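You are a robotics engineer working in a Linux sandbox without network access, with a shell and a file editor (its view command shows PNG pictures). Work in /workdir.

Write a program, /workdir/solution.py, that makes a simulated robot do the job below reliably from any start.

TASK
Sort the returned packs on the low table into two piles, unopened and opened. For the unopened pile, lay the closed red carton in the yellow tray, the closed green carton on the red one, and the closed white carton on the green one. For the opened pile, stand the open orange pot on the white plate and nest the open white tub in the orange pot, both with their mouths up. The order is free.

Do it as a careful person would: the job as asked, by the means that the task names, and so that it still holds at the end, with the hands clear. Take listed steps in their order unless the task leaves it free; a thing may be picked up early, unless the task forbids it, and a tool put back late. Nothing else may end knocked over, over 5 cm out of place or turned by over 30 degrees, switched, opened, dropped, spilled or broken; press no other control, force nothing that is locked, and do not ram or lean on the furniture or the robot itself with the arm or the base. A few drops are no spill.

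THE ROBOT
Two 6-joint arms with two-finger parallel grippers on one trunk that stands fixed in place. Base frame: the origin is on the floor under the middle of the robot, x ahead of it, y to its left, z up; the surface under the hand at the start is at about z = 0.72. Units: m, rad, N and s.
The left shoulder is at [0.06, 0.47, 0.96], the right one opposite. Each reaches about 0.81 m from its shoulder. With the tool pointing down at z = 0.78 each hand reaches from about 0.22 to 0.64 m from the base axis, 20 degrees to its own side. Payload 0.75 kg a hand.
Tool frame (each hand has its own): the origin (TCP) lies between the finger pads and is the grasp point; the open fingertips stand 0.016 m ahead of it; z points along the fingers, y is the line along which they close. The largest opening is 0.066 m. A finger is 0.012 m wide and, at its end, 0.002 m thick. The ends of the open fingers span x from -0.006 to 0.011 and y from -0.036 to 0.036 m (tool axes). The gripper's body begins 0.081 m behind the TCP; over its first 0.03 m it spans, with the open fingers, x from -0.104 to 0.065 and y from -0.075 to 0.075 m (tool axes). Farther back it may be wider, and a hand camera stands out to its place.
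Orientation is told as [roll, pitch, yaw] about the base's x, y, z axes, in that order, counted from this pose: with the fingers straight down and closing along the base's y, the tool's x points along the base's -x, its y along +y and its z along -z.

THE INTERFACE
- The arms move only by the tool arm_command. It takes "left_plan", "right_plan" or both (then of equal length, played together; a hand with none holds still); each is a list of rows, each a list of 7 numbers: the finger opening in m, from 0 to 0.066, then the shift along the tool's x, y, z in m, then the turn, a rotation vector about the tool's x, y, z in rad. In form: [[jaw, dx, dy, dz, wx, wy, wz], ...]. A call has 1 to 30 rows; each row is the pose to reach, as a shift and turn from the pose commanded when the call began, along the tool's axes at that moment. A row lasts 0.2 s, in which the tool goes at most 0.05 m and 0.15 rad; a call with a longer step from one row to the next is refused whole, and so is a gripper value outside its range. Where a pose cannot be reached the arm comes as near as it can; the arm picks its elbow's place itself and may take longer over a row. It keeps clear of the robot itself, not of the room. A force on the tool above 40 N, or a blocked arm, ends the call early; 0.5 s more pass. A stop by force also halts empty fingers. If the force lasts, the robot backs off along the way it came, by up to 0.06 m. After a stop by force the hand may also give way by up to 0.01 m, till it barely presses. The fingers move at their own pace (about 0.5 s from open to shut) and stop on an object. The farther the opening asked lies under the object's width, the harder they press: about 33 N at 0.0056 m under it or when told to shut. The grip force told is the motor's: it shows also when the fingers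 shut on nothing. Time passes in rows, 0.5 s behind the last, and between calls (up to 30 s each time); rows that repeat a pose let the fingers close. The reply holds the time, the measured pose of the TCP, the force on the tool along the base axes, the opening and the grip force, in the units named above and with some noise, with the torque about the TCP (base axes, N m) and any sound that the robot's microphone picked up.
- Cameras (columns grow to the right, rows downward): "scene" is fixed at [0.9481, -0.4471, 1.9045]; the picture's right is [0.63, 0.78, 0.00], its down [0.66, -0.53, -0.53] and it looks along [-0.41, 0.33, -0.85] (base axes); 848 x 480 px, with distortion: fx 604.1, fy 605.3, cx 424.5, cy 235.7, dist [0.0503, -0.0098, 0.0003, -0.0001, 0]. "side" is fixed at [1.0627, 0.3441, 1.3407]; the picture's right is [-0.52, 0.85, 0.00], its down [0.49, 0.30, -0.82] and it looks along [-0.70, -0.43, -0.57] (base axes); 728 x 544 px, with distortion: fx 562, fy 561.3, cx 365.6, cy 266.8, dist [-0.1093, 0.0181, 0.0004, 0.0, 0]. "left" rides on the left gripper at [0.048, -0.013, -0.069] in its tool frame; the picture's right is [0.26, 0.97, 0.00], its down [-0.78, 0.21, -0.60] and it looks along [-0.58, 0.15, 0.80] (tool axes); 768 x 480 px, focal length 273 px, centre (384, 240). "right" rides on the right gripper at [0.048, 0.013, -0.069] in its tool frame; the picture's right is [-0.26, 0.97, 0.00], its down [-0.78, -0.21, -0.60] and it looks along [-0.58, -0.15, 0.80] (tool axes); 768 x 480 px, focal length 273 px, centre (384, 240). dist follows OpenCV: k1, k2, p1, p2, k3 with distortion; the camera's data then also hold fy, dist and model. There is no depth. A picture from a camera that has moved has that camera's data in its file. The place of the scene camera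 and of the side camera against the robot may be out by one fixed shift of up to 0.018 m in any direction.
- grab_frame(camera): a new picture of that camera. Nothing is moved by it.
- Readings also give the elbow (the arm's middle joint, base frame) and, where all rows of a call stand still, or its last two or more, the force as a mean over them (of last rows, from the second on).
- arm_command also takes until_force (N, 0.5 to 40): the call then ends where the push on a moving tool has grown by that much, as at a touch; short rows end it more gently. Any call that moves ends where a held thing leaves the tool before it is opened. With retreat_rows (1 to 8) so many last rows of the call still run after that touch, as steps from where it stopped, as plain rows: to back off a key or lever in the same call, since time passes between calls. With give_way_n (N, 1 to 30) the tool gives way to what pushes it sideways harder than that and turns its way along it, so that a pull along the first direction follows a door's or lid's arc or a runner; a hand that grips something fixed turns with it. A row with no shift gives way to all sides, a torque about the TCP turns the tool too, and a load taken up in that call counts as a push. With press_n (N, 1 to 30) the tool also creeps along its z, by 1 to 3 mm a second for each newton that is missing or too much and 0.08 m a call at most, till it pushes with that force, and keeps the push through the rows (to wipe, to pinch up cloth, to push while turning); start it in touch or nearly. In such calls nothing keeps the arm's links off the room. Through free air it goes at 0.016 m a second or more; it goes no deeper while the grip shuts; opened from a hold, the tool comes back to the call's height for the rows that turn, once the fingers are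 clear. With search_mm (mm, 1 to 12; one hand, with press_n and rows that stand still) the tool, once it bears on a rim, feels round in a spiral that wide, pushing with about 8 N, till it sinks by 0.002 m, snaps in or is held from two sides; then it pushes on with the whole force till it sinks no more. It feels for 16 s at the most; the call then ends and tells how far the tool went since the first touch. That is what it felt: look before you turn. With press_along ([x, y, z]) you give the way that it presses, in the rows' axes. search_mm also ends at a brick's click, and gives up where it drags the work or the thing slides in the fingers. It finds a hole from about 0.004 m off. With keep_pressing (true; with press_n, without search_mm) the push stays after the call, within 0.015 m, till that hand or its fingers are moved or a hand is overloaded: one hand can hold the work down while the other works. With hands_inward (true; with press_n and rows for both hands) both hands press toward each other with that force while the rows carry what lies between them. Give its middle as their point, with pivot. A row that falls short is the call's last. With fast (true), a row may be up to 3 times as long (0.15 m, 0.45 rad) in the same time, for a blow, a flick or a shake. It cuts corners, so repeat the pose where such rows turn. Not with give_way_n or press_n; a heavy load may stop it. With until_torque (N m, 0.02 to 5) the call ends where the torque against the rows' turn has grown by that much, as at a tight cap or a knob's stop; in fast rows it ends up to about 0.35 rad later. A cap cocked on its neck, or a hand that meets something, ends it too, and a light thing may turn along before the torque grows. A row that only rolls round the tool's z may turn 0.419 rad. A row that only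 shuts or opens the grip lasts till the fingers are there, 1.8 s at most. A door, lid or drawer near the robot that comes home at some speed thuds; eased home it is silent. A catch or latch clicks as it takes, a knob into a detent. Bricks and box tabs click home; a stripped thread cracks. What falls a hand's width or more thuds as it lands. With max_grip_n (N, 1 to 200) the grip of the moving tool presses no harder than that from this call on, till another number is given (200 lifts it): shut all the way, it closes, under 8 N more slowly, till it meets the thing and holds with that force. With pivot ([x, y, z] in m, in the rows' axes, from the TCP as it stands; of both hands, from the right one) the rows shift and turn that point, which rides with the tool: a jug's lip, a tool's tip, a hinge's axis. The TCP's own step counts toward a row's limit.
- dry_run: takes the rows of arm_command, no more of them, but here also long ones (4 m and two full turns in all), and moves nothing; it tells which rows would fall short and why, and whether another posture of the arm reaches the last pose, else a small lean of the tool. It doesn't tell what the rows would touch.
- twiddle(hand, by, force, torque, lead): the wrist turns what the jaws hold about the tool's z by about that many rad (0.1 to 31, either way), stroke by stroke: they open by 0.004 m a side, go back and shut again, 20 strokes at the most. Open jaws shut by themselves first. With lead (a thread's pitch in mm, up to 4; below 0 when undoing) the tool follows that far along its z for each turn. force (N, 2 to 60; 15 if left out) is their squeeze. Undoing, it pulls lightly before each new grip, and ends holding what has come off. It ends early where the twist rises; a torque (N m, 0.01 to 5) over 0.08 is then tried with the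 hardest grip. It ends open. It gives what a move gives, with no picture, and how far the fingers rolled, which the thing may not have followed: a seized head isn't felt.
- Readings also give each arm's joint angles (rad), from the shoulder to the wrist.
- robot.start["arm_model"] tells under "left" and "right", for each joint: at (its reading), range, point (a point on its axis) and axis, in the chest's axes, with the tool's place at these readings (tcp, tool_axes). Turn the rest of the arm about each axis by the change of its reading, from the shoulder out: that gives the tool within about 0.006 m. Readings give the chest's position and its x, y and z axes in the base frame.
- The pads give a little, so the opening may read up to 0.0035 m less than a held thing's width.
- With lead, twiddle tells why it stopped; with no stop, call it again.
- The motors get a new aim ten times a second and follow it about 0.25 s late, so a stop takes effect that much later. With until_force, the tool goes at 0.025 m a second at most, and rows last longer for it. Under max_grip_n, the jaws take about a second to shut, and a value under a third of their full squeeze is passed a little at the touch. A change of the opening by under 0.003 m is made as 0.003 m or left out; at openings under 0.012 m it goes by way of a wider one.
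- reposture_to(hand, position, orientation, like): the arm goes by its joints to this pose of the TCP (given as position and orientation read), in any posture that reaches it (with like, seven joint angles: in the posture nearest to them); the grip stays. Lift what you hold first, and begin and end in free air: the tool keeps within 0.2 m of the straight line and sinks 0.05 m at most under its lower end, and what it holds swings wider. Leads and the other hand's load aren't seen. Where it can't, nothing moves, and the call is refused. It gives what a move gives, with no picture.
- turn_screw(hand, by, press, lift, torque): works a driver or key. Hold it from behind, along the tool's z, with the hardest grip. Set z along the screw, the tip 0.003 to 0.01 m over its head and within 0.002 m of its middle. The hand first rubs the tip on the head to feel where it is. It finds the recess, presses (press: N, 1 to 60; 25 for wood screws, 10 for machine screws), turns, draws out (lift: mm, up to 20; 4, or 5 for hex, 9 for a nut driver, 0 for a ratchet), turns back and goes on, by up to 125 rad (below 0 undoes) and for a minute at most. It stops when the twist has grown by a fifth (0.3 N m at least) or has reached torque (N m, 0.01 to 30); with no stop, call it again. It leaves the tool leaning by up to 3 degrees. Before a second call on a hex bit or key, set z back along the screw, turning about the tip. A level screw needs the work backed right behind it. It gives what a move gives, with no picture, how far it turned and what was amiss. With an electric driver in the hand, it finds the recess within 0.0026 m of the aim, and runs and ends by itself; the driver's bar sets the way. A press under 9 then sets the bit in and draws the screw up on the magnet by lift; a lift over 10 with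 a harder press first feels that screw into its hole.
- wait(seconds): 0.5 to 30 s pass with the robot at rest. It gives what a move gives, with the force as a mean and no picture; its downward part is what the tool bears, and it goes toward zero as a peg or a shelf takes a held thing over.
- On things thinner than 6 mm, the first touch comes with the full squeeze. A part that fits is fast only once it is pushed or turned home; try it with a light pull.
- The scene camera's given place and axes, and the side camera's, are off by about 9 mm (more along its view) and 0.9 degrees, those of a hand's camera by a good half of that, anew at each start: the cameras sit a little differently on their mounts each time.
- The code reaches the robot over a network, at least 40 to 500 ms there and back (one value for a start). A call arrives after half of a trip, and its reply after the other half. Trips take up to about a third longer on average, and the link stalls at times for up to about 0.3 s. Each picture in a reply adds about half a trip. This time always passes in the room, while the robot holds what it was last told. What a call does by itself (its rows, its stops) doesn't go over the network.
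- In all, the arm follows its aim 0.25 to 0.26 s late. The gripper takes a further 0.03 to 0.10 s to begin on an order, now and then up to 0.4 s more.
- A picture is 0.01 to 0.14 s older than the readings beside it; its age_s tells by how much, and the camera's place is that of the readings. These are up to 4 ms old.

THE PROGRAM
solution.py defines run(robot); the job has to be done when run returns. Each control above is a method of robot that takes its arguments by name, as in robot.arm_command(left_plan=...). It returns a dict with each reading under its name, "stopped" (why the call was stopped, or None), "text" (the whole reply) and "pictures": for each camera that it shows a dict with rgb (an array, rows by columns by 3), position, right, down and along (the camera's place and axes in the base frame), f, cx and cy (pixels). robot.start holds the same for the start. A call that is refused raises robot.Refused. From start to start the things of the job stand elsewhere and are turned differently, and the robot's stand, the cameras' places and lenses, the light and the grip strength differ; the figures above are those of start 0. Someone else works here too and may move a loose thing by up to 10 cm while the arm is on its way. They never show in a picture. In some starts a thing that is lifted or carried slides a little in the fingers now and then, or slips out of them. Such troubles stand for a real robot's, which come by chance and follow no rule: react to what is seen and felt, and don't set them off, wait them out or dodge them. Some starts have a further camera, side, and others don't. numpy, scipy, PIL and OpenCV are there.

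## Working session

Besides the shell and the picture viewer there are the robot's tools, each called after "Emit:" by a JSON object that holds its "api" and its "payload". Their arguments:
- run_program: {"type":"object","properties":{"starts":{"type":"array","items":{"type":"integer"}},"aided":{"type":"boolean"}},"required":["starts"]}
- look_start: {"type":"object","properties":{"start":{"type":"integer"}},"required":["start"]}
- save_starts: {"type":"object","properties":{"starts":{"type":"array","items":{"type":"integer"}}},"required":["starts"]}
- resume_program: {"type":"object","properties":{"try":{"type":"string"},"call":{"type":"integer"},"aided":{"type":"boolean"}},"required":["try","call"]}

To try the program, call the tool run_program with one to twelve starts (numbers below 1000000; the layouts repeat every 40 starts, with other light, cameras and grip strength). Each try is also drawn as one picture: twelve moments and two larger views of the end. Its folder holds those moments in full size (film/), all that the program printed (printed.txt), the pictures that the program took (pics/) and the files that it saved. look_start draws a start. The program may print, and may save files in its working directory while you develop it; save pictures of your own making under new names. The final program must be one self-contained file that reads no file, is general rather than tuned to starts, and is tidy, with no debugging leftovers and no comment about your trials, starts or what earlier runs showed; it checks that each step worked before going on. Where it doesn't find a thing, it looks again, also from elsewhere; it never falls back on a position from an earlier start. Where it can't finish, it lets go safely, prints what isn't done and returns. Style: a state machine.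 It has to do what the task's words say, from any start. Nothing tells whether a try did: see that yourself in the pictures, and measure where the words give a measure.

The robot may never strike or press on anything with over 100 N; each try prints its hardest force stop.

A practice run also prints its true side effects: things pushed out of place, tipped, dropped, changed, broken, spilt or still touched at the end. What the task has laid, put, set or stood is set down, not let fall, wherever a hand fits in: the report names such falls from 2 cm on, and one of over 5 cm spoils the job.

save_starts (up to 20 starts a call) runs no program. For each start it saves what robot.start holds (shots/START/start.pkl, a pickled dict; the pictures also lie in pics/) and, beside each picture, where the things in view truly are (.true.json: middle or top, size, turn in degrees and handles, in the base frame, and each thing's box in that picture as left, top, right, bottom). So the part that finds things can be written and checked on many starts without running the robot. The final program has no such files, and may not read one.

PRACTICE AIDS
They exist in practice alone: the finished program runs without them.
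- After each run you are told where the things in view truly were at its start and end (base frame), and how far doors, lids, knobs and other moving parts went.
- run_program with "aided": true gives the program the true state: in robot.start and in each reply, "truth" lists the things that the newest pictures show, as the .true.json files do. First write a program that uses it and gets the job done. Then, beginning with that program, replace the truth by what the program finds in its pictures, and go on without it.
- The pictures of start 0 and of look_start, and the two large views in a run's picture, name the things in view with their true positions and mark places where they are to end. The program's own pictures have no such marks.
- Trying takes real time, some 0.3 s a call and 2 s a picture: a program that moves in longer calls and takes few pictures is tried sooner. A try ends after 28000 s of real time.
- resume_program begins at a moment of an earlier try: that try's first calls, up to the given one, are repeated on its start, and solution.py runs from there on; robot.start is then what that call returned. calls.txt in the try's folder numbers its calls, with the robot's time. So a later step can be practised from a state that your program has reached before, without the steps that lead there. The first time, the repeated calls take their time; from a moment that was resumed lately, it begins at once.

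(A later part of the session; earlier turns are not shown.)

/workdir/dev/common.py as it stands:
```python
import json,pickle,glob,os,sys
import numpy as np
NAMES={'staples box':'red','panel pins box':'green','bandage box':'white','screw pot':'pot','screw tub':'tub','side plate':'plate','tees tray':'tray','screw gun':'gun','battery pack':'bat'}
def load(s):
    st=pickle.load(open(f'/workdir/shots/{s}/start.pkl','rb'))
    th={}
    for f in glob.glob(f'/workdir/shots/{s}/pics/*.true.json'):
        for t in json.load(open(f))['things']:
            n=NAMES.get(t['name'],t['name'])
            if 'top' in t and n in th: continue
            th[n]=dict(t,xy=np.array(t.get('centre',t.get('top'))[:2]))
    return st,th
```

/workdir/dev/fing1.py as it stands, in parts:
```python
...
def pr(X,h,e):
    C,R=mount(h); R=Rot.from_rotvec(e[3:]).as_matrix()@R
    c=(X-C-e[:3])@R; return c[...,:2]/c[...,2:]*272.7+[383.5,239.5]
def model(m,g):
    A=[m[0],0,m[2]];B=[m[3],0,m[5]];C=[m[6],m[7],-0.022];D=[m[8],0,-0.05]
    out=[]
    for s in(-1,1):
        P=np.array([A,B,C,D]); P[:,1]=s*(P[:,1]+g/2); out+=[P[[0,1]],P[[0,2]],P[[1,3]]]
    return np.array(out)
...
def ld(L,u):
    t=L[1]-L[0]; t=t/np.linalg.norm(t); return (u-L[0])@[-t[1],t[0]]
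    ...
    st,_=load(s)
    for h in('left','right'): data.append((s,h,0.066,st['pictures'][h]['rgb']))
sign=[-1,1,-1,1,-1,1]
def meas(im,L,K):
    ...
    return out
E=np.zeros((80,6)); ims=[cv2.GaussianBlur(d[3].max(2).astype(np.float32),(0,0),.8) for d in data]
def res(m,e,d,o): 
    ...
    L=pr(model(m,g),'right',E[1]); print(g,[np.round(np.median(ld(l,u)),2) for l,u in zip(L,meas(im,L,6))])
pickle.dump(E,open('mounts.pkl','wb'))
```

Emit:
{"api": "run_program", "payload": {"starts": [1,7,9,24,65], "aided": true}}

```text
start 1: the program ran to its end; ended at 34 s after 31 calls; force stops 0; side effects: none; picture: runs/004_start1/film.png
truly, at the start (base frame, m): staples box middle [0.304, 0.165, 0.735], turned 122.0 degrees; tees tray top [0.633, 0.111, 0.723], turned -64.0 degrees; panel pins box middle [0.309, 0.016, 0.74], turned 79.0 degrees; bandage box middle [0.44, 0.158, 0.75], turned -14.0 degrees; screw pot middle [0.351, -0.107, 0.75], turned -98.0 degrees; side plate top [0.578, -0.128, 0.726], turned 80.0 degrees; screw tub middle [0.321, -0.247, 0.755], turned -41.0 degrees; screw pot top [0.351, -0.107, 0.724], turned -98.0 degrees; screw gun middle [0.299, 0.35, 0.877], turned 95.0 degrees; screw gun direction switch middle [0.307, 0.331, 0.894], slid to 0.0 (shut 0.0, open 0.012); screw gun trigger middle [0.299, 0.35, 0.883], slid to -0.0 (shut 0.0, open 0.006); side plate middle [0.578, -0.128, 0.73], turned 80.0 degrees; battery pack middle [0.3, 0.34, 0.749], turned 95.0 degrees; screw gun chuck middle [0.287, 0.487, 0.93], turned to 0.0 degrees (shut 0.0, open 360.0); tees tray middle [0.633, 0.111, 0.742], turned -64.0 degrees
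truly, at the end (base frame, m): staples box middle [0.304, 0.165, 0.735], turned 122.0 degrees; tees tray top [0.633, 0.111, 0.723], turned -64.0 degrees; panel pins box middle [0.309, 0.016, 0.74], turned 79.0 degrees; bandage box middle [0.44, 0.158, 0.75], turned -14.0 degrees; screw pot middle [0.351, -0.107, 0.75], turned -98.0 degrees; side plate top [0.578, -0.128, 0.726], turned 80.0 degrees; screw tub middle [0.321, -0.247, 0.755], turned -41.0 degrees; screw gun direction switch middle [0.307, 0.331, 0.894], slid to 0.0 (shut 0.0, open 0.012); screw gun middle [0.299, 0.35, 0.877], turned 95.0 degrees; screw gun trigger middle [0.299, 0.35, 0.883], slid to -0.0 (shut 0.0, open 0.006); screw gun chuck middle [0.287, 0.487, 0.93], turned to 0.0 degrees (shut 0.0, open 360.0); side plate middle [0.578, -0.128, 0.73], turned 80.0 degrees; tees tray middle [0.633, 0.111, 0.742], turned -64.0 degrees; battery pack middle [0.3, 0.34, 0.749], turned 95.0 degrees
truly, parts that move: screw gun direction switch slides from 0 (shut) to 12 (open) mm: 0 at the start, 0 to 0 on the way, 0 at the end; screw gun trigger slides from 0 (shut) to 6 (open) mm: -0 at the start, -0 to -0 on the way, -0 at the end; screw gun chuck turns from 0 (shut) to 360 (open) degrees: 0 at the start, 0 to 0 on the way, 0 at the end
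left [ 0.   0.1 -0.1] None [0.925, 0.396, 0.0, 1.107, -0.002, 1.653, 0.923]
left [ 0.1  0.2 -0.3] None [0.927, 0.396, 0.0, 1.108, -0.002, 1.653, 0.923]
left [ 0.1  0.3 -0.4] None [0.927, 0.396, 0.0, 1.108, -0.003, 1.653, 0.923]
right [0.2 0.8 0.3] None [0.637, 0.295, 0.0, 1.396, 0.002, 1.459, 0.635]
right [0.1 0.7 0.2] None [0.637, 0.295, 0.0, 1.396, 0.002, 1.461, 0.635]
right [-0.2  0.5  0.3] None [0.637, 0.295, 0.0, 1.396, 0.002, 1.463, 0.635]
left [ 2.1 -3.6 -8.4] None [0.871, 0.234, 0.0, 1.225, 0.002, 1.698, 0.867]
left [-3.8  0.9  1. ] None [0.408, 0.215, 0.0, 1.22, 0.01, 1.698, 0.408]
right [-1.4 -2.8  3.4] None [0.754, 0.4, 0.0, 1.374, -0.002, 1.375, 0.756]
right [2.8 2.5 9. ] None [0.756, 0.457, 0.0, 1.468, -0.002, 1.201, 0.757]
right [ -1.8  -1.5 -13.9] None [0.757, 0.431, 0.0, 1.382, -0.002, 1.36, 0.756]
right [ 0.6 -1.3  2.8] None [0.826, 0.552, 0.0, 1.227, -0.002, 1.363, -0.216]
right [0.6 2.3 5.8] None [0.691, 0.576, 0.0, 1.243, -0.002, 1.309, 1.56]
right [ -1.6   1.3 -13.3] None [0.695, 0.531, 0.0, 1.354, -0.204, 0.988, 0.611]
right [-23.1 -10.    9.9] None [0.623, 1.058, 0.0, 0.283, -0.049, 1.564, 0.183]
right [-14.6   7.6 -24.6] None [1.045, 0.586, 0.0, 1.304, -0.155, 0.918, 0.332]

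start 7: the program ran to its end; ended at 33 s after 31 calls; force stops 0; side effects: none; picture: runs/004_start7/film.png
truly, at the start (base frame, m): staples box middle [0.376, 0.165, 0.735], turned -104.0 degrees; tees tray top [0.68, 0.122, 0.723], turned -121.0 degrees; panel pins box middle [0.431, 0.046, 0.74], turned -102.0 degrees; bandage box middle [0.496, 0.236, 0.75], turned -62.0 degrees; screw pot middle [0.328, -0.018, 0.75], turned 4.0 degrees; side plate top [0.618, -0.129, 0.726], turned 80.0 degrees; screw tub middle [0.411, -0.198, 0.755], turned 57.0 degrees; screw pot top [0.328, -0.018, 0.724], turned 4.0 degrees; screw gun middle [0.349, 0.4, 0.877], turned 95.0 degrees; screw gun direction switch middle [0.357, 0.381, 0.894], slid to 0.0 (shut 0.0, open 0.012); screw gun trigger middle [0.349, 0.4, 0.883], slid to -0.0 (shut 0.0, open 0.006); battery pack middle [0.35, 0.39, 0.749], turned 95.0 degrees; screw gun chuck middle [0.337, 0.537, 0.93], turned to 0.0 degrees (shut 0.0, open 360.0); side plate middle [0.618, -0.129, 0.73], turned 80.0 degrees; tees tray middle [0.68, 0.122, 0.742], turned -121.0 degrees
truly, at the end (base frame, m): staples box middle [0.376, 0.165, 0.735], turned -104.0 degrees; tees tray top [0.68, 0.122, 0.723], turned -121.0 degrees; panel pins box middle [0.431, 0.046, 0.74], turned -102.0 degrees; bandage box middle [0.496, 0.236, 0.75], turned -62.0 degrees; screw pot middle [0.328, -0.018, 0.75], turned 4.0 degrees; side plate top [0.618, -0.129, 0.726], turned 80.0 degrees; screw tub middle [0.411, -0.198, 0.755], turned 57.0 degrees; screw pot top [0.328, -0.018, 0.724], turned 4.0 degrees; screw gun direction switch middle [0.357, 0.381, 0.894], slid to 0.0 (shut 0.0, open 0.012); screw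 gun middle [0.349, 0.4, 0.877], turned 95.0 degrees; screw gun trigger middle [0.349, 0.4, 0.883], slid to -0.0 (shut 0.0, open 0.006); screw gun chuck middle [0.337, 0.537, 0.93], turned to 0.0 degrees (shut 0.0, open 360.0); side plate middle [0.618, -0.129, 0.73], turned 80.0 degrees; battery pack middle [0.35, 0.39, 0.749], turned 95.0 degrees; tees tray middle [0.68, 0.122, 0.742], turned -121.0 degrees
truly, parts that move: screw gun direction switch slides from 0 (shut) to 12 (open) mm: 0 at the start, 0 to 0 on the way, 0 at the end; screw gun trigger slides from 0 (shut) to 6 (open) mm: -0 at the start, -0 to -0 on the way, -0 at the end; screw gun chuck turns from 0 (shut) to 360 (open) degrees: 0 at the start, 0 to 0 on the way, 0 at the end
left [ 0.1 -0.1 -0.1] None [0.721, 0.18, 0.0, 1.422, 0.0, 1.552, 0.721]
left [ 0.4  0.4 -0.2] None [0.721, 0.18, 0.0, 1.422, -0.003, 1.552, 0.721]
left [-0.3 -0.3 -0.1] None [0.721, 0.18, 0.0, 1.422, 0.002, 1.553, 0.721]
right [-0.1 -0.3 -0.5] None [0.927, 0.393, 0.0, 1.18, -0.002, 1.583, 0.923]
right [-0.1 -0.3 -0.5] None [0.927, 0.393, 0.0, 1.18, -0.002, 1.583, 0.923]
right [-0.7 -0.7 -0.4] None [0.927, 0.393, 0.0, 1.18, 0.0, 1.587, 0.923]
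left [-1.   2.3  2.1] None [0.869, 0.197, 0.0, 1.243, -0.003, 1.695, 0.869]
left [-2.3  1.5  1.4] None [0.408, 0.223, 0.0, 1.208, 0.005, 1.705, 0.408]
right [-1.4  2.7  7.4] None [0.761, 0.394, 0.0, 1.367, 0.002, 1.365, 0.761]
right [1.1 3.1 9. ] None [0.757, 0.452, 0.0, 1.475, 0.002, 1.194, 0.757]
right [ -3.6  -2.1 -15.7] None [0.756, 0.426, 0.0, 1.396, 0.002, 1.351, 0.757]
right [ 0.4 -1.2  3.8] None [0.826, 0.548, 0.0, 1.229, 0.002, 1.36, -0.218]
right [-1.5  2.5  5.9] None [0.689, 0.572, 0.0, 1.25, 0.009, 1.311, 1.553]
right [ -2.9   1.3 -15.7] None [0.693, 0.532, 0.0, 1.36, -0.194, 0.986, 0.604]
right [-25.4 -11.6   1.6] None [0.621, 1.047, 0.0, 0.328, -0.038, 1.55, 0.183]
right [-14.6   5.  -21.4] None [1.038, 0.572, 0.0, 1.319, -0.143, 0.911, 0.316]

start 9: the program ran to its end; ended at 30 s after 31 calls; force stops 0; side effects: none; picture: runs/004_start9/film.png
truly, at the start (base frame, m): staples box middle [0.347, 0.237, 0.735], turned 166.0 degrees; tees tray top [0.612, 0.102, 0.723], turned 91.0 degrees; panel pins box middle [0.409, 0.077, 0.74], turned -142.0 degrees; bandage box middle [0.408, 0.158, 0.75], turned -169.0 degrees; screw pot middle [0.317, -0.057, 0.75], turned 114.0 degrees; side plate top [0.611, -0.14, 0.726], turned -153.0 degrees; screw tub middle [0.307, -0.21, 0.755], turned 92.0 degrees; screw pot top [0.317, -0.057, 0.724], turned 114.0 degrees; screw gun middle [0.349, 0.4, 0.877], turned 95.0 degrees; battery pack middle [0.35, 0.39, 0.749], turned 95.0 degrees; tees tray middle [0.612, 0.102, 0.742], turned 91.0 degrees
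truly, at the end (base frame, m): staples box middle [0.347, 0.237, 0.735], turned 166.0 degrees; tees tray top [0.612, 0.102, 0.723], turned 91.0 degrees; panel pins box middle [0.409, 0.077, 0.74], turned -142.0 degrees; bandage box middle [0.408, 0.158, 0.75], turned -169.0 degrees; screw pot middle [0.317, -0.057, 0.75], turned 114.0 degrees; side plate top [0.611, -0.14, 0.726], turned -153.0 degrees; screw tub middle [0.307, -0.21, 0.755], turned 92.0 degrees; screw gun direction switch middle [0.357, 0.38, 0.894], slid to 0.0 (shut 0.0, open 0.012); screw gun middle [0.349, 0.4, 0.877], turned 95.0 degrees; screw gun chuck middle [0.337, 0.537, 0.93], turned to 0.0 degrees (shut 0.0, open 360.0); tees tray middle [0.612, 0.102, 0.742], turned 91.0 degrees; side plate middle [0.611, -0.14, 0.73], turned -153.0 degrees; battery pack middle [0.35, 0.39, 0.749], turned 95.0 degrees
truly, parts that move: screw gun direction switch slides from 0 (shut) to 12 (open) mm: 0 at the start, 0 to 0 on the way, 0 at the end; screw gun chuck turns from 0 (shut) to 360 (open) degrees: 0 at the start, 0 to 0 on the way, 0 at the end
left [ 0.1  0.  -0.1] None [0.723, 0.197, 0.0, 1.543, 0.0, 1.414, 0.721]
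left [ 0.2 -0.1 -0.2] None [0.723, 0.197, 0.0, 1.543, 0.0, 1.412, 0.721]
left [ 0.4  0.2 -0.1] None [0.721, 0.197, 0.0, 1.543, 0.0, 1.414, 0.719]
right [0.  0.1 0. ] None [1.047, 0.237, 0.0, 1.192, 0.003, 1.723, 1.044]
right [ 0.9  0.6 -0.1] None [1.047, 0.237, 0.0, 1.192, 0.002, 1.721, 1.044]
right [ 0.8  0.6 -0.2] None [1.047, 0.237, 0.0, 1.192, 0.002, 1.719, 1.044]
left [-0.9  2.3  3.1] None [0.869, 0.201, 0.0, 1.234, -0.002, 1.703, 0.869]
left [-4.7  1.1  4.4] None [0.412, 0.22, 0.0, 1.203, 0.002, 1.716, 0.414]
right [0.4 3.8 6.4] None [0.757, 0.403, 0.0, 1.358, 0.005, 1.367, 0.754]
right [0.3 3.2 6.3] None [0.757, 0.457, 0.0, 1.477, 0.005, 1.194, 0.752]
right [ -2.2   0.9 -14.2] None [0.757, 0.435, 0.0, 1.377, 0.005, 1.36, 0.752]
right [-0.6 -0.6  2.3] None [0.826, 0.55, 0.0, 1.23, 0.005, 1.358, -0.215]
right [-1.5  1.9  1.4] None [0.689, 0.579, 0.0, 1.25, 0.007, 1.311, 1.553]
right [ -1.8   1.5 -14.6] None [0.691, 0.532, 0.0, 1.354, -0.19, 0.988, 0.602]
right [-25.6 -10.1   3.6] None [0.623, 1.038, 0.0, 0.339, -0.038, 1.539, 0.185]
right [-16.6   5.8 -23.1] None [1.044, 0.574, 0.0, 1.319, -0.147, 0.913, 0.321]

start 24: the program ran to its end; ended at 37 s after 31 calls; force stops 0; side effects: none; picture: runs/004_start24/film.png
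truly, at the start (base frame, m): staples box middle [0.339, 0.168, 0.735], turned 4.0 degrees; tees tray top [0.63, 0.108, 0.723], turned -88.0 degrees; panel pins box middle [0.361, 0.086, 0.74], turned 106.0 degrees; bandage box middle [0.433, 0.213, 0.75], turned 105.0 degrees; screw pot middle [0.327, -0.056, 0.75], turned 108.0 degrees; side plate top [0.591, -0.131, 0.726], turned 170.0 degrees; screw tub middle [0.369, -0.187, 0.755], turned -173.0 degrees; screw pot top [0.327, -0.056, 0.724], turned 108.0 degrees; screw gun middle [0.299, 0.4, 0.877], turned 95.0 degrees; screw gun direction switch middle [0.307, 0.381, 0.894], slid to 0.0 (shut 0.0, open 0.012); screw gun trigger middle [0.299, 0.4, 0.883], slid to -0.0 (shut 0.0, open 0.006); battery pack middle [0.3, 0.39, 0.749], turned 95.0 degrees; screw gun chuck middle [0.287, 0.537, 0.93], turned to 0.0 degrees (shut 0.0, open 360.0); tees tray middle [0.63, 0.108, 0.742], turned -88.0 degrees
truly, at the end (base frame, m): staples box middle [0.339, 0.168, 0.735], turned 4.0 degrees; tees tray top [0.63, 0.108, 0.723], turned -88.0 degrees; panel pins box middle [0.361, 0.086, 0.74], turned 106.0 degrees; bandage box middle [0.433, 0.213, 0.75], turned 105.0 degrees; screw pot middle [0.327, -0.056, 0.75], turned 108.0 degrees; side plate top [0.591, -0.131, 0.726], turned 170.0 degrees; screw tub middle [0.369, -0.187, 0.755], turned -173.0 degrees; screw pot top [0.327, -0.056, 0.724], turned 108.0 degrees; screw gun direction switch middle [0.307, 0.381, 0.894], slid to 0.0 (shut 0.0, open 0.012); screw gun middle [0.299, 0.4, 0.877], turned 95.0 degrees; screw gun trigger middle [0.299, 0.4, 0.883], slid to -0.0 (shut 0.0, open 0.006); side plate middle [0.591, -0.131, 0.73], turned 170.0 degrees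; screw gun chuck middle [0.287, 0.537, 0.93], turned to 0.0 degrees (shut 0.0, open 360.0); tees tray middle [0.63, 0.108, 0.742], turned -88.0 degrees; battery pack middle [0.3, 0.39, 0.749], turned 95.0 degrees
truly, parts that move: screw gun direction switch slides from 0 (shut) to 12 (open) mm: 0 at the start, 0 to 0 on the way, 0 at the end; screw gun trigger slides from 0 (shut) to 6 (open) mm: -0 at the start, -0 to -0 on the way, -0 at the end; screw gun chuck turns from 0 (shut) to 360 (open) degrees: 0 at the start, 0 to 0 on the way, 0 at the end
left [0.  0.1 0. ] None [0.73, 0.225, 0.0, 1.518, 0.003, 1.412, 0.726]
left [0.  0.1 0. ] None [0.73, 0.225, 0.0, 1.518, 0.003, 1.412, 0.726]
left [0.  0.1 0. ] None [0.73, 0.225, 0.0, 1.518, 0.005, 1.412, 0.726]
right [-0.3  0.   0.2] None [1.061, 0.316, 0.0, 1.126, 0.0, 1.712, 1.059]
right [ 0.  -0.2  0.2] None [1.061, 0.316, 0.0, 1.126, -0.003, 1.714, 1.059]
right [-0.4  0.1  0.2] None [1.059, 0.316, 0.0, 1.126, 0.0, 1.714, 1.059]
left [ 1.1  1.2 -6.3] None [0.867, 0.22, 0.0, 1.237, -0.002, 1.7, 0.866]
left [-4.1 -0.1  1.2] None [0.412, 0.222, 0.0, 1.211, 0.005, 1.707, 0.415]
right [-1.6  0.6  5.7] None [0.756, 0.393, 0.0, 1.377, 0.007, 1.361, 0.752]
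right [0.2 1.3 8.5] None [0.754, 0.452, 0.0, 1.477, 0.007, 1.201, 0.75]
right [ -3.1  -0.8 -14.9] None [0.756, 0.433, 0.0, 1.382, 0.009, 1.361, 0.752]
right [-0.7 -1.7  2.3] None [0.824, 0.552, 0.0, 1.227, 0.005, 1.367, -0.218]
right [0.7 2.2 6.2] None [0.688, 0.574, 0.0, 1.243, 0.007, 1.311, 1.553]
right [ -2.3   1.6 -13.9] None [0.693, 0.529, 0.0, 1.36, -0.194, 0.983, 0.604]
right [-27.2 -12.8  -0.5] None [0.62, 1.038, 0.0, 0.351, -0.035, 1.546, 0.185]
right [-14.6   5.3 -20.7] None [1.04, 0.572, 0.0, 1.318, -0.141, 0.915, 0.323]

start 65: the program ran to its end; ended at 32 s after 31 calls; force stops 0; side effects: none; picture: runs/004_start65/film.png
truly, at the start (base frame, m): staples box middle [0.314, 0.199, 0.735], turned -18.0 degrees; tees tray top [0.65, 0.117, 0.723], turned 178.0 degrees; panel pins box middle [0.458, 0.002, 0.74], turned -161.0 degrees; bandage box middle [0.474, 0.22, 0.75], turned 83.0 degrees; screw pot middle [0.327, -0.107, 0.75], turned -162.0 degrees; side plate top [0.62, -0.172, 0.726], turned 107.0 degrees; screw tub middle [0.328, -0.256, 0.755], turned 162.0 degrees; screw pot top [0.327, -0.107, 0.724], turned -162.0 degrees; screw gun direction switch middle [0.307, 0.331, 0.894], slid to 0.0 (shut 0.0, open 0.012); screw gun middle [0.299, 0.35, 0.877], turned 95.0 degrees; screw gun trigger middle [0.299, 0.35, 0.883], slid to -0.0 (shut 0.0, open 0.006); screw gun chuck middle [0.287, 0.487, 0.93], turned to 0.0 degrees (shut 0.0, open 360.0); battery pack middle [0.3, 0.34, 0.749], turned 95.0 degrees; tees tray middle [0.65, 0.117, 0.742], turned 178.0 degrees; side plate middle [0.62, -0.172, 0.73], turned 107.0 degrees
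truly, at the end (base frame, m): staples box middle [0.314, 0.199, 0.735], turned -18.0 degrees; tees tray top [0.65, 0.117, 0.723], turned 178.0 degrees; panel pins box middle [0.458, 0.002, 0.74], turned -161.0 degrees; bandage box middle [0.474, 0.22, 0.75], turned 83.0 degrees; screw pot middle [0.327, -0.107, 0.75], turned -162.0 degrees; side plate top [0.62, -0.172, 0.726], turned 107.0 degrees; screw tub middle [0.328, -0.256, 0.755], turned 162.0 degrees; screw gun direction switch middle [0.307, 0.331, 0.894], slid to 0.0 (shut 0.0, open 0.012); screw gun middle [0.299, 0.35, 0.877], turned 95.0 degrees; screw gun trigger middle [0.299, 0.35, 0.883], slid to -0.0 (shut 0.0, open 0.006); screw gun chuck middle [0.287, 0.487, 0.93], turned to 0.0 degrees (shut 0.0, open 360.0); tees tray middle [0.65, 0.117, 0.742], turned 178.0 degrees; side plate middle [0.62, -0.172, 0.73], turned 107.0 degrees; battery pack middle [0.3, 0.34, 0.749], turned 95.0 degrees
truly, parts that move: screw gun direction switch slides from 0 (shut) to 12 (open) mm: 0 at the start, 0 to 0 on the way, 0 at the end; screw gun trigger slides from 0 (shut) to 6 (open) mm: -0 at the start, -0 to -0 on the way, -0 at the end; screw gun chuck turns from 0 (shut) to 360 (open) degrees: 0 at the start, 0 to 0 on the way, 0 at the end
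left [0.1 0.1 0. ] None [0.731, 0.222, 0.0, 1.391, -0.002, 1.539, 0.73]
left [ 0.2  0.3 -0.1] None [0.731, 0.222, 0.0, 1.391, -0.002, 1.539, 0.73]
left [ 0.3  0.4 -0.1] None [0.731, 0.222, 0.0, 1.391, -0.003, 1.539, 0.73]
right [0.2 0.  0.2] None [0.887, 0.188, 0.0, 1.461, -0.002, 1.503, 0.885]
right [0.2 0.  0.2] None [0.887, 0.188, 0.0, 1.461, -0.002, 1.503, 0.885]
right [ 0.1 -0.1  0.2] None [0.887, 0.188, 0.0, 1.461, -0.002, 1.503, 0.885]
left [-0.2  0.1 -6.2] None [0.871, 0.22, 0.0, 1.237, -0.002, 1.7, 0.869]
left [-2.1  0.5  1.9] None [0.408, 0.225, 0.0, 1.203, 0.007, 1.707, 0.408]
right [-5.6 -1.8  5.7] None [0.761, 0.387, 0.0, 1.384, 0.0, 1.375, 0.757]
right [-0.5  2.2  9.6] None [0.759, 0.45, 0.0, 1.477, 0.0, 1.203, 0.756]
right [ -3.2  -0.7 -16.8] None [0.759, 0.436, 0.0, 1.382, 0.0, 1.36, 0.756]
right [-0.1 -0.9  2.6] None [0.826, 0.55, 0.0, 1.229, 0.002, 1.36, -0.216]
right [-1.6  3.6  6.1] None [0.693, 0.574, 0.0, 1.244, 0.003, 1.314, 1.553]
right [ -1.5   2.6 -16.5] None [0.695, 0.539, 0.0, 1.349, -0.195, 0.988, 0.609]
right [-26.1 -11.3   2. ] None [0.623, 1.042, 0.0, 0.339, -0.044, 1.545, 0.185]
right [-18.1   4.5 -23.9] None [1.047, 0.569, 0.0, 1.333, -0.152, 0.902, 0.333]
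```

```bash
cd /workdir/dev
cat > fing2.py <<'E'
exec(open('fing1.py').read().split('def model')[0])
from scipy.optimize._numdiff import approx_derivative
src=open('fing1.py').read()
exec(src[src.index('def ld'):src.index('m0=')]); exec(src[src.index('sign=['):src.index('E=np.zeros((80')])
def model(m,g):
    A=[m[0],m[1],m[2]];B=[m[3],m[4],m[5]];C=[m[6],m[7],-0.022];D=[m[8],m[9],-0.05]; A2=[m[10],m[11],m[2]]
    out=[]
    for s in(-1,1):
        P=np.array([A,B,C,D,A2]); P[:,1]=s*(P[:,1]+g/2); out+=[P[[0,1]],P[[4,2]],P[[1,3]]]
    return np.array(out)
m=np.array([0.0089,0,0.0147,-0.0015,0,0.0151,0.0191,0.0072,-0.0125,0,0.0089,0])
E=list(pickle.load(open('mounts.pkl','rb'))); groups=[]
prep=lambda im:cv2.GaussianBlur(im.max(2).astype(np.float32),(0,0),.8)
for s in range(40):
    st,_=load(s)
    for h in('left','right'): groups.append([(h,0.066,prep(st['pictures'][h]['rgb']))])
for s in(1,7,9,24):
    log=pickle.load(open(f'../runs/004_start{s}/log.pkl','rb'))
    for c,rd,r in log[:6]:
        if rd[c+'_finger_gap']>.02: groups[2*s+(c=='right')].append((c,rd[c+'_finger_gap'],prep(r['pictures'][c]['rgb'])))
E=np.array(E); nm=len(m)
def res(m,e,G,O): return np.concatenate([ld(l,u) for (h,g,im),o in zip(G,O) for l,u in zip(pr(model(m,g),h,e),o)])
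for it,K in enumerate((10,8,5,4,3,3)):
    O=[[meas(im,pr(model(m,g),h,E[i]),K) for h,g,im in G] for i,G in enumerate(groups)]
    def F(x): return [np.r_[res(x[:nm],x[nm+6*i:nm+6+6*i],groups[i],O[i]),x[nm+6*i:nm+6+6*i]/([.003]*3+[.006]*3)] for i in range(80)]
    x=np.r_[m,E.ravel()]; ns=[len(r) for r in F(x)]; S=lil_matrix((sum(ns),len(x))); S[:,:nm]=1; a=0; pri=np.zeros(sum(ns),bool)
    for i,n in enumerate(ns): S[a:a+n,nm+6*i:nm+6+6*i]=1; a+=n; pri[a-6:a]=True
    for _ in range(5):
        G=lambda x:np.concatenate(F(x)); J=approx_derivative(G,x,sparsity=S,abs_step=1e-6).toarray(); r=G(x); w=np.where(pri,1,1/(1+(r/(K/4))**2))
        x=x-np.linalg.solve(J.T@(J*w[:,None])+1e4*np.eye(len(x)),J.T@(w*r))
    m=x[:nm]; E=x[nm:].reshape(80,6).copy(); print(it,m*1e3,E.std(0)*1e3,np.percentile([np.median(abs(r[:-6])) for r in F(x)],[50,90,100]))
print(E[::2].mean(0)*1e3,E[1::2].mean(0)*1e3)
for i in(2,3,14,15): 
    for (h,g,im),o in zip(groups[i],O[i]): print(i,g,np.array([np.median(ld(l,u)) if len(u) else np.nan for l,u in zip(pr(model(m,g),h,E[i]),o)]).round(2))
pickle.dump(E,open('mounts2.pkl','wb'))
E
time python3 fing2.py
```

```text
0 [  8.9068   0.0835  14.7291  -1.2422  -0.0961  14.3542  15.8429  17.4096 -24.409    6.2048   8.2942   1.7466] [ 3.8302  3.3268  5.9371  5.4936  5.2249 12.954 ] [0.205  0.4184 3.5297]
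1 [  8.9126   0.0959  14.677   -1.208   -0.1336  14.1942  15.7101  17.7951 -25.0148   6.5308   8.2186   2.0307] [ 3.8706  3.2854  5.9322  5.1163  4.6953 12.1622] [0.2096 0.4466 3.2127]
2 [  8.9179   0.0671  14.6018  -1.2905  -0.1215  14.2006  15.6829  17.8721 -24.8206   6.462    8.2201   2.0787] [ 3.8617  3.2396  5.8585  4.6913  4.5367 11.4224] [0.2061 0.3874 2.3354]
3 [  8.9178   0.0672  14.6063  -1.3184  -0.1165  14.2108  15.6878  17.8663 -24.7671   6.4407   8.2136   2.084 ] [ 3.8664  3.2127  5.8006  4.5616  4.5556 10.983 ] [0.2243 0.3505 1.816 ]
4 [  8.9171   0.0652  14.6241  -1.3143  -0.1251  14.1876  15.6806  17.9033 -24.7706   6.4423   8.2109   2.0866] [ 3.8729  3.1782  5.7371  4.4339  4.4162 10.2981] [0.2282 0.3143 1.1252]
5 [  8.9155   0.0679  14.658   -1.3081  -0.1272  14.2083  15.694   17.9045 -24.7912   6.4534   8.2148   2.0772] [ 3.8754  3.1807  5.6806  4.4071  4.4834 10.2934] [0.2334 0.3338 1.2539]
[ 0.6599 -0.3164 -0.0568 -0.4016  0.2064 -0.7877] [-0.6599 -0.9602  0.0568  0.399  -0.2061  2.1782]
2 0.066 [-0.5   0.   -0.25  0.11  0.01 -0.24]
2 0.0449 [-0.    0.25  0.   -0.01  0.01 -0.25]
2 0.0252 [-0.13 -0.12  0.5   0.37  0.26  0.26]
3 0.066 [ 0.01 -0.02 -0.25 -0.02 -0.25  0.01]
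3 0.0449 [ 0.01 -0.02  0.25 -0.13  0.   -0.24]
3 0.0252 [-0.24 -0.02 -0.12  0.24  0.5   0.04]
14 0.066 [ 0.15  0.02 -0.   -0.25  0.    0.01]
14 0.045 [ 0.02  0.02  0.01 -0.12  0.01  0.01]
14 0.025 [0.14 0.01 0.01 0.01 0.25 0.01]
15 0.066 [ 0.26  0.22 -0.25 -0.13  0.    0.24]
15 0.045 [ 0.14 -0.02  0.   -0.   -0.12  0.  ]
15 0.025 [ 0.13 -0.26 -0.    0.    0.01 -0.  ]
real	0m19.106s
user	0m22.371s
sys	0m0.726s
```

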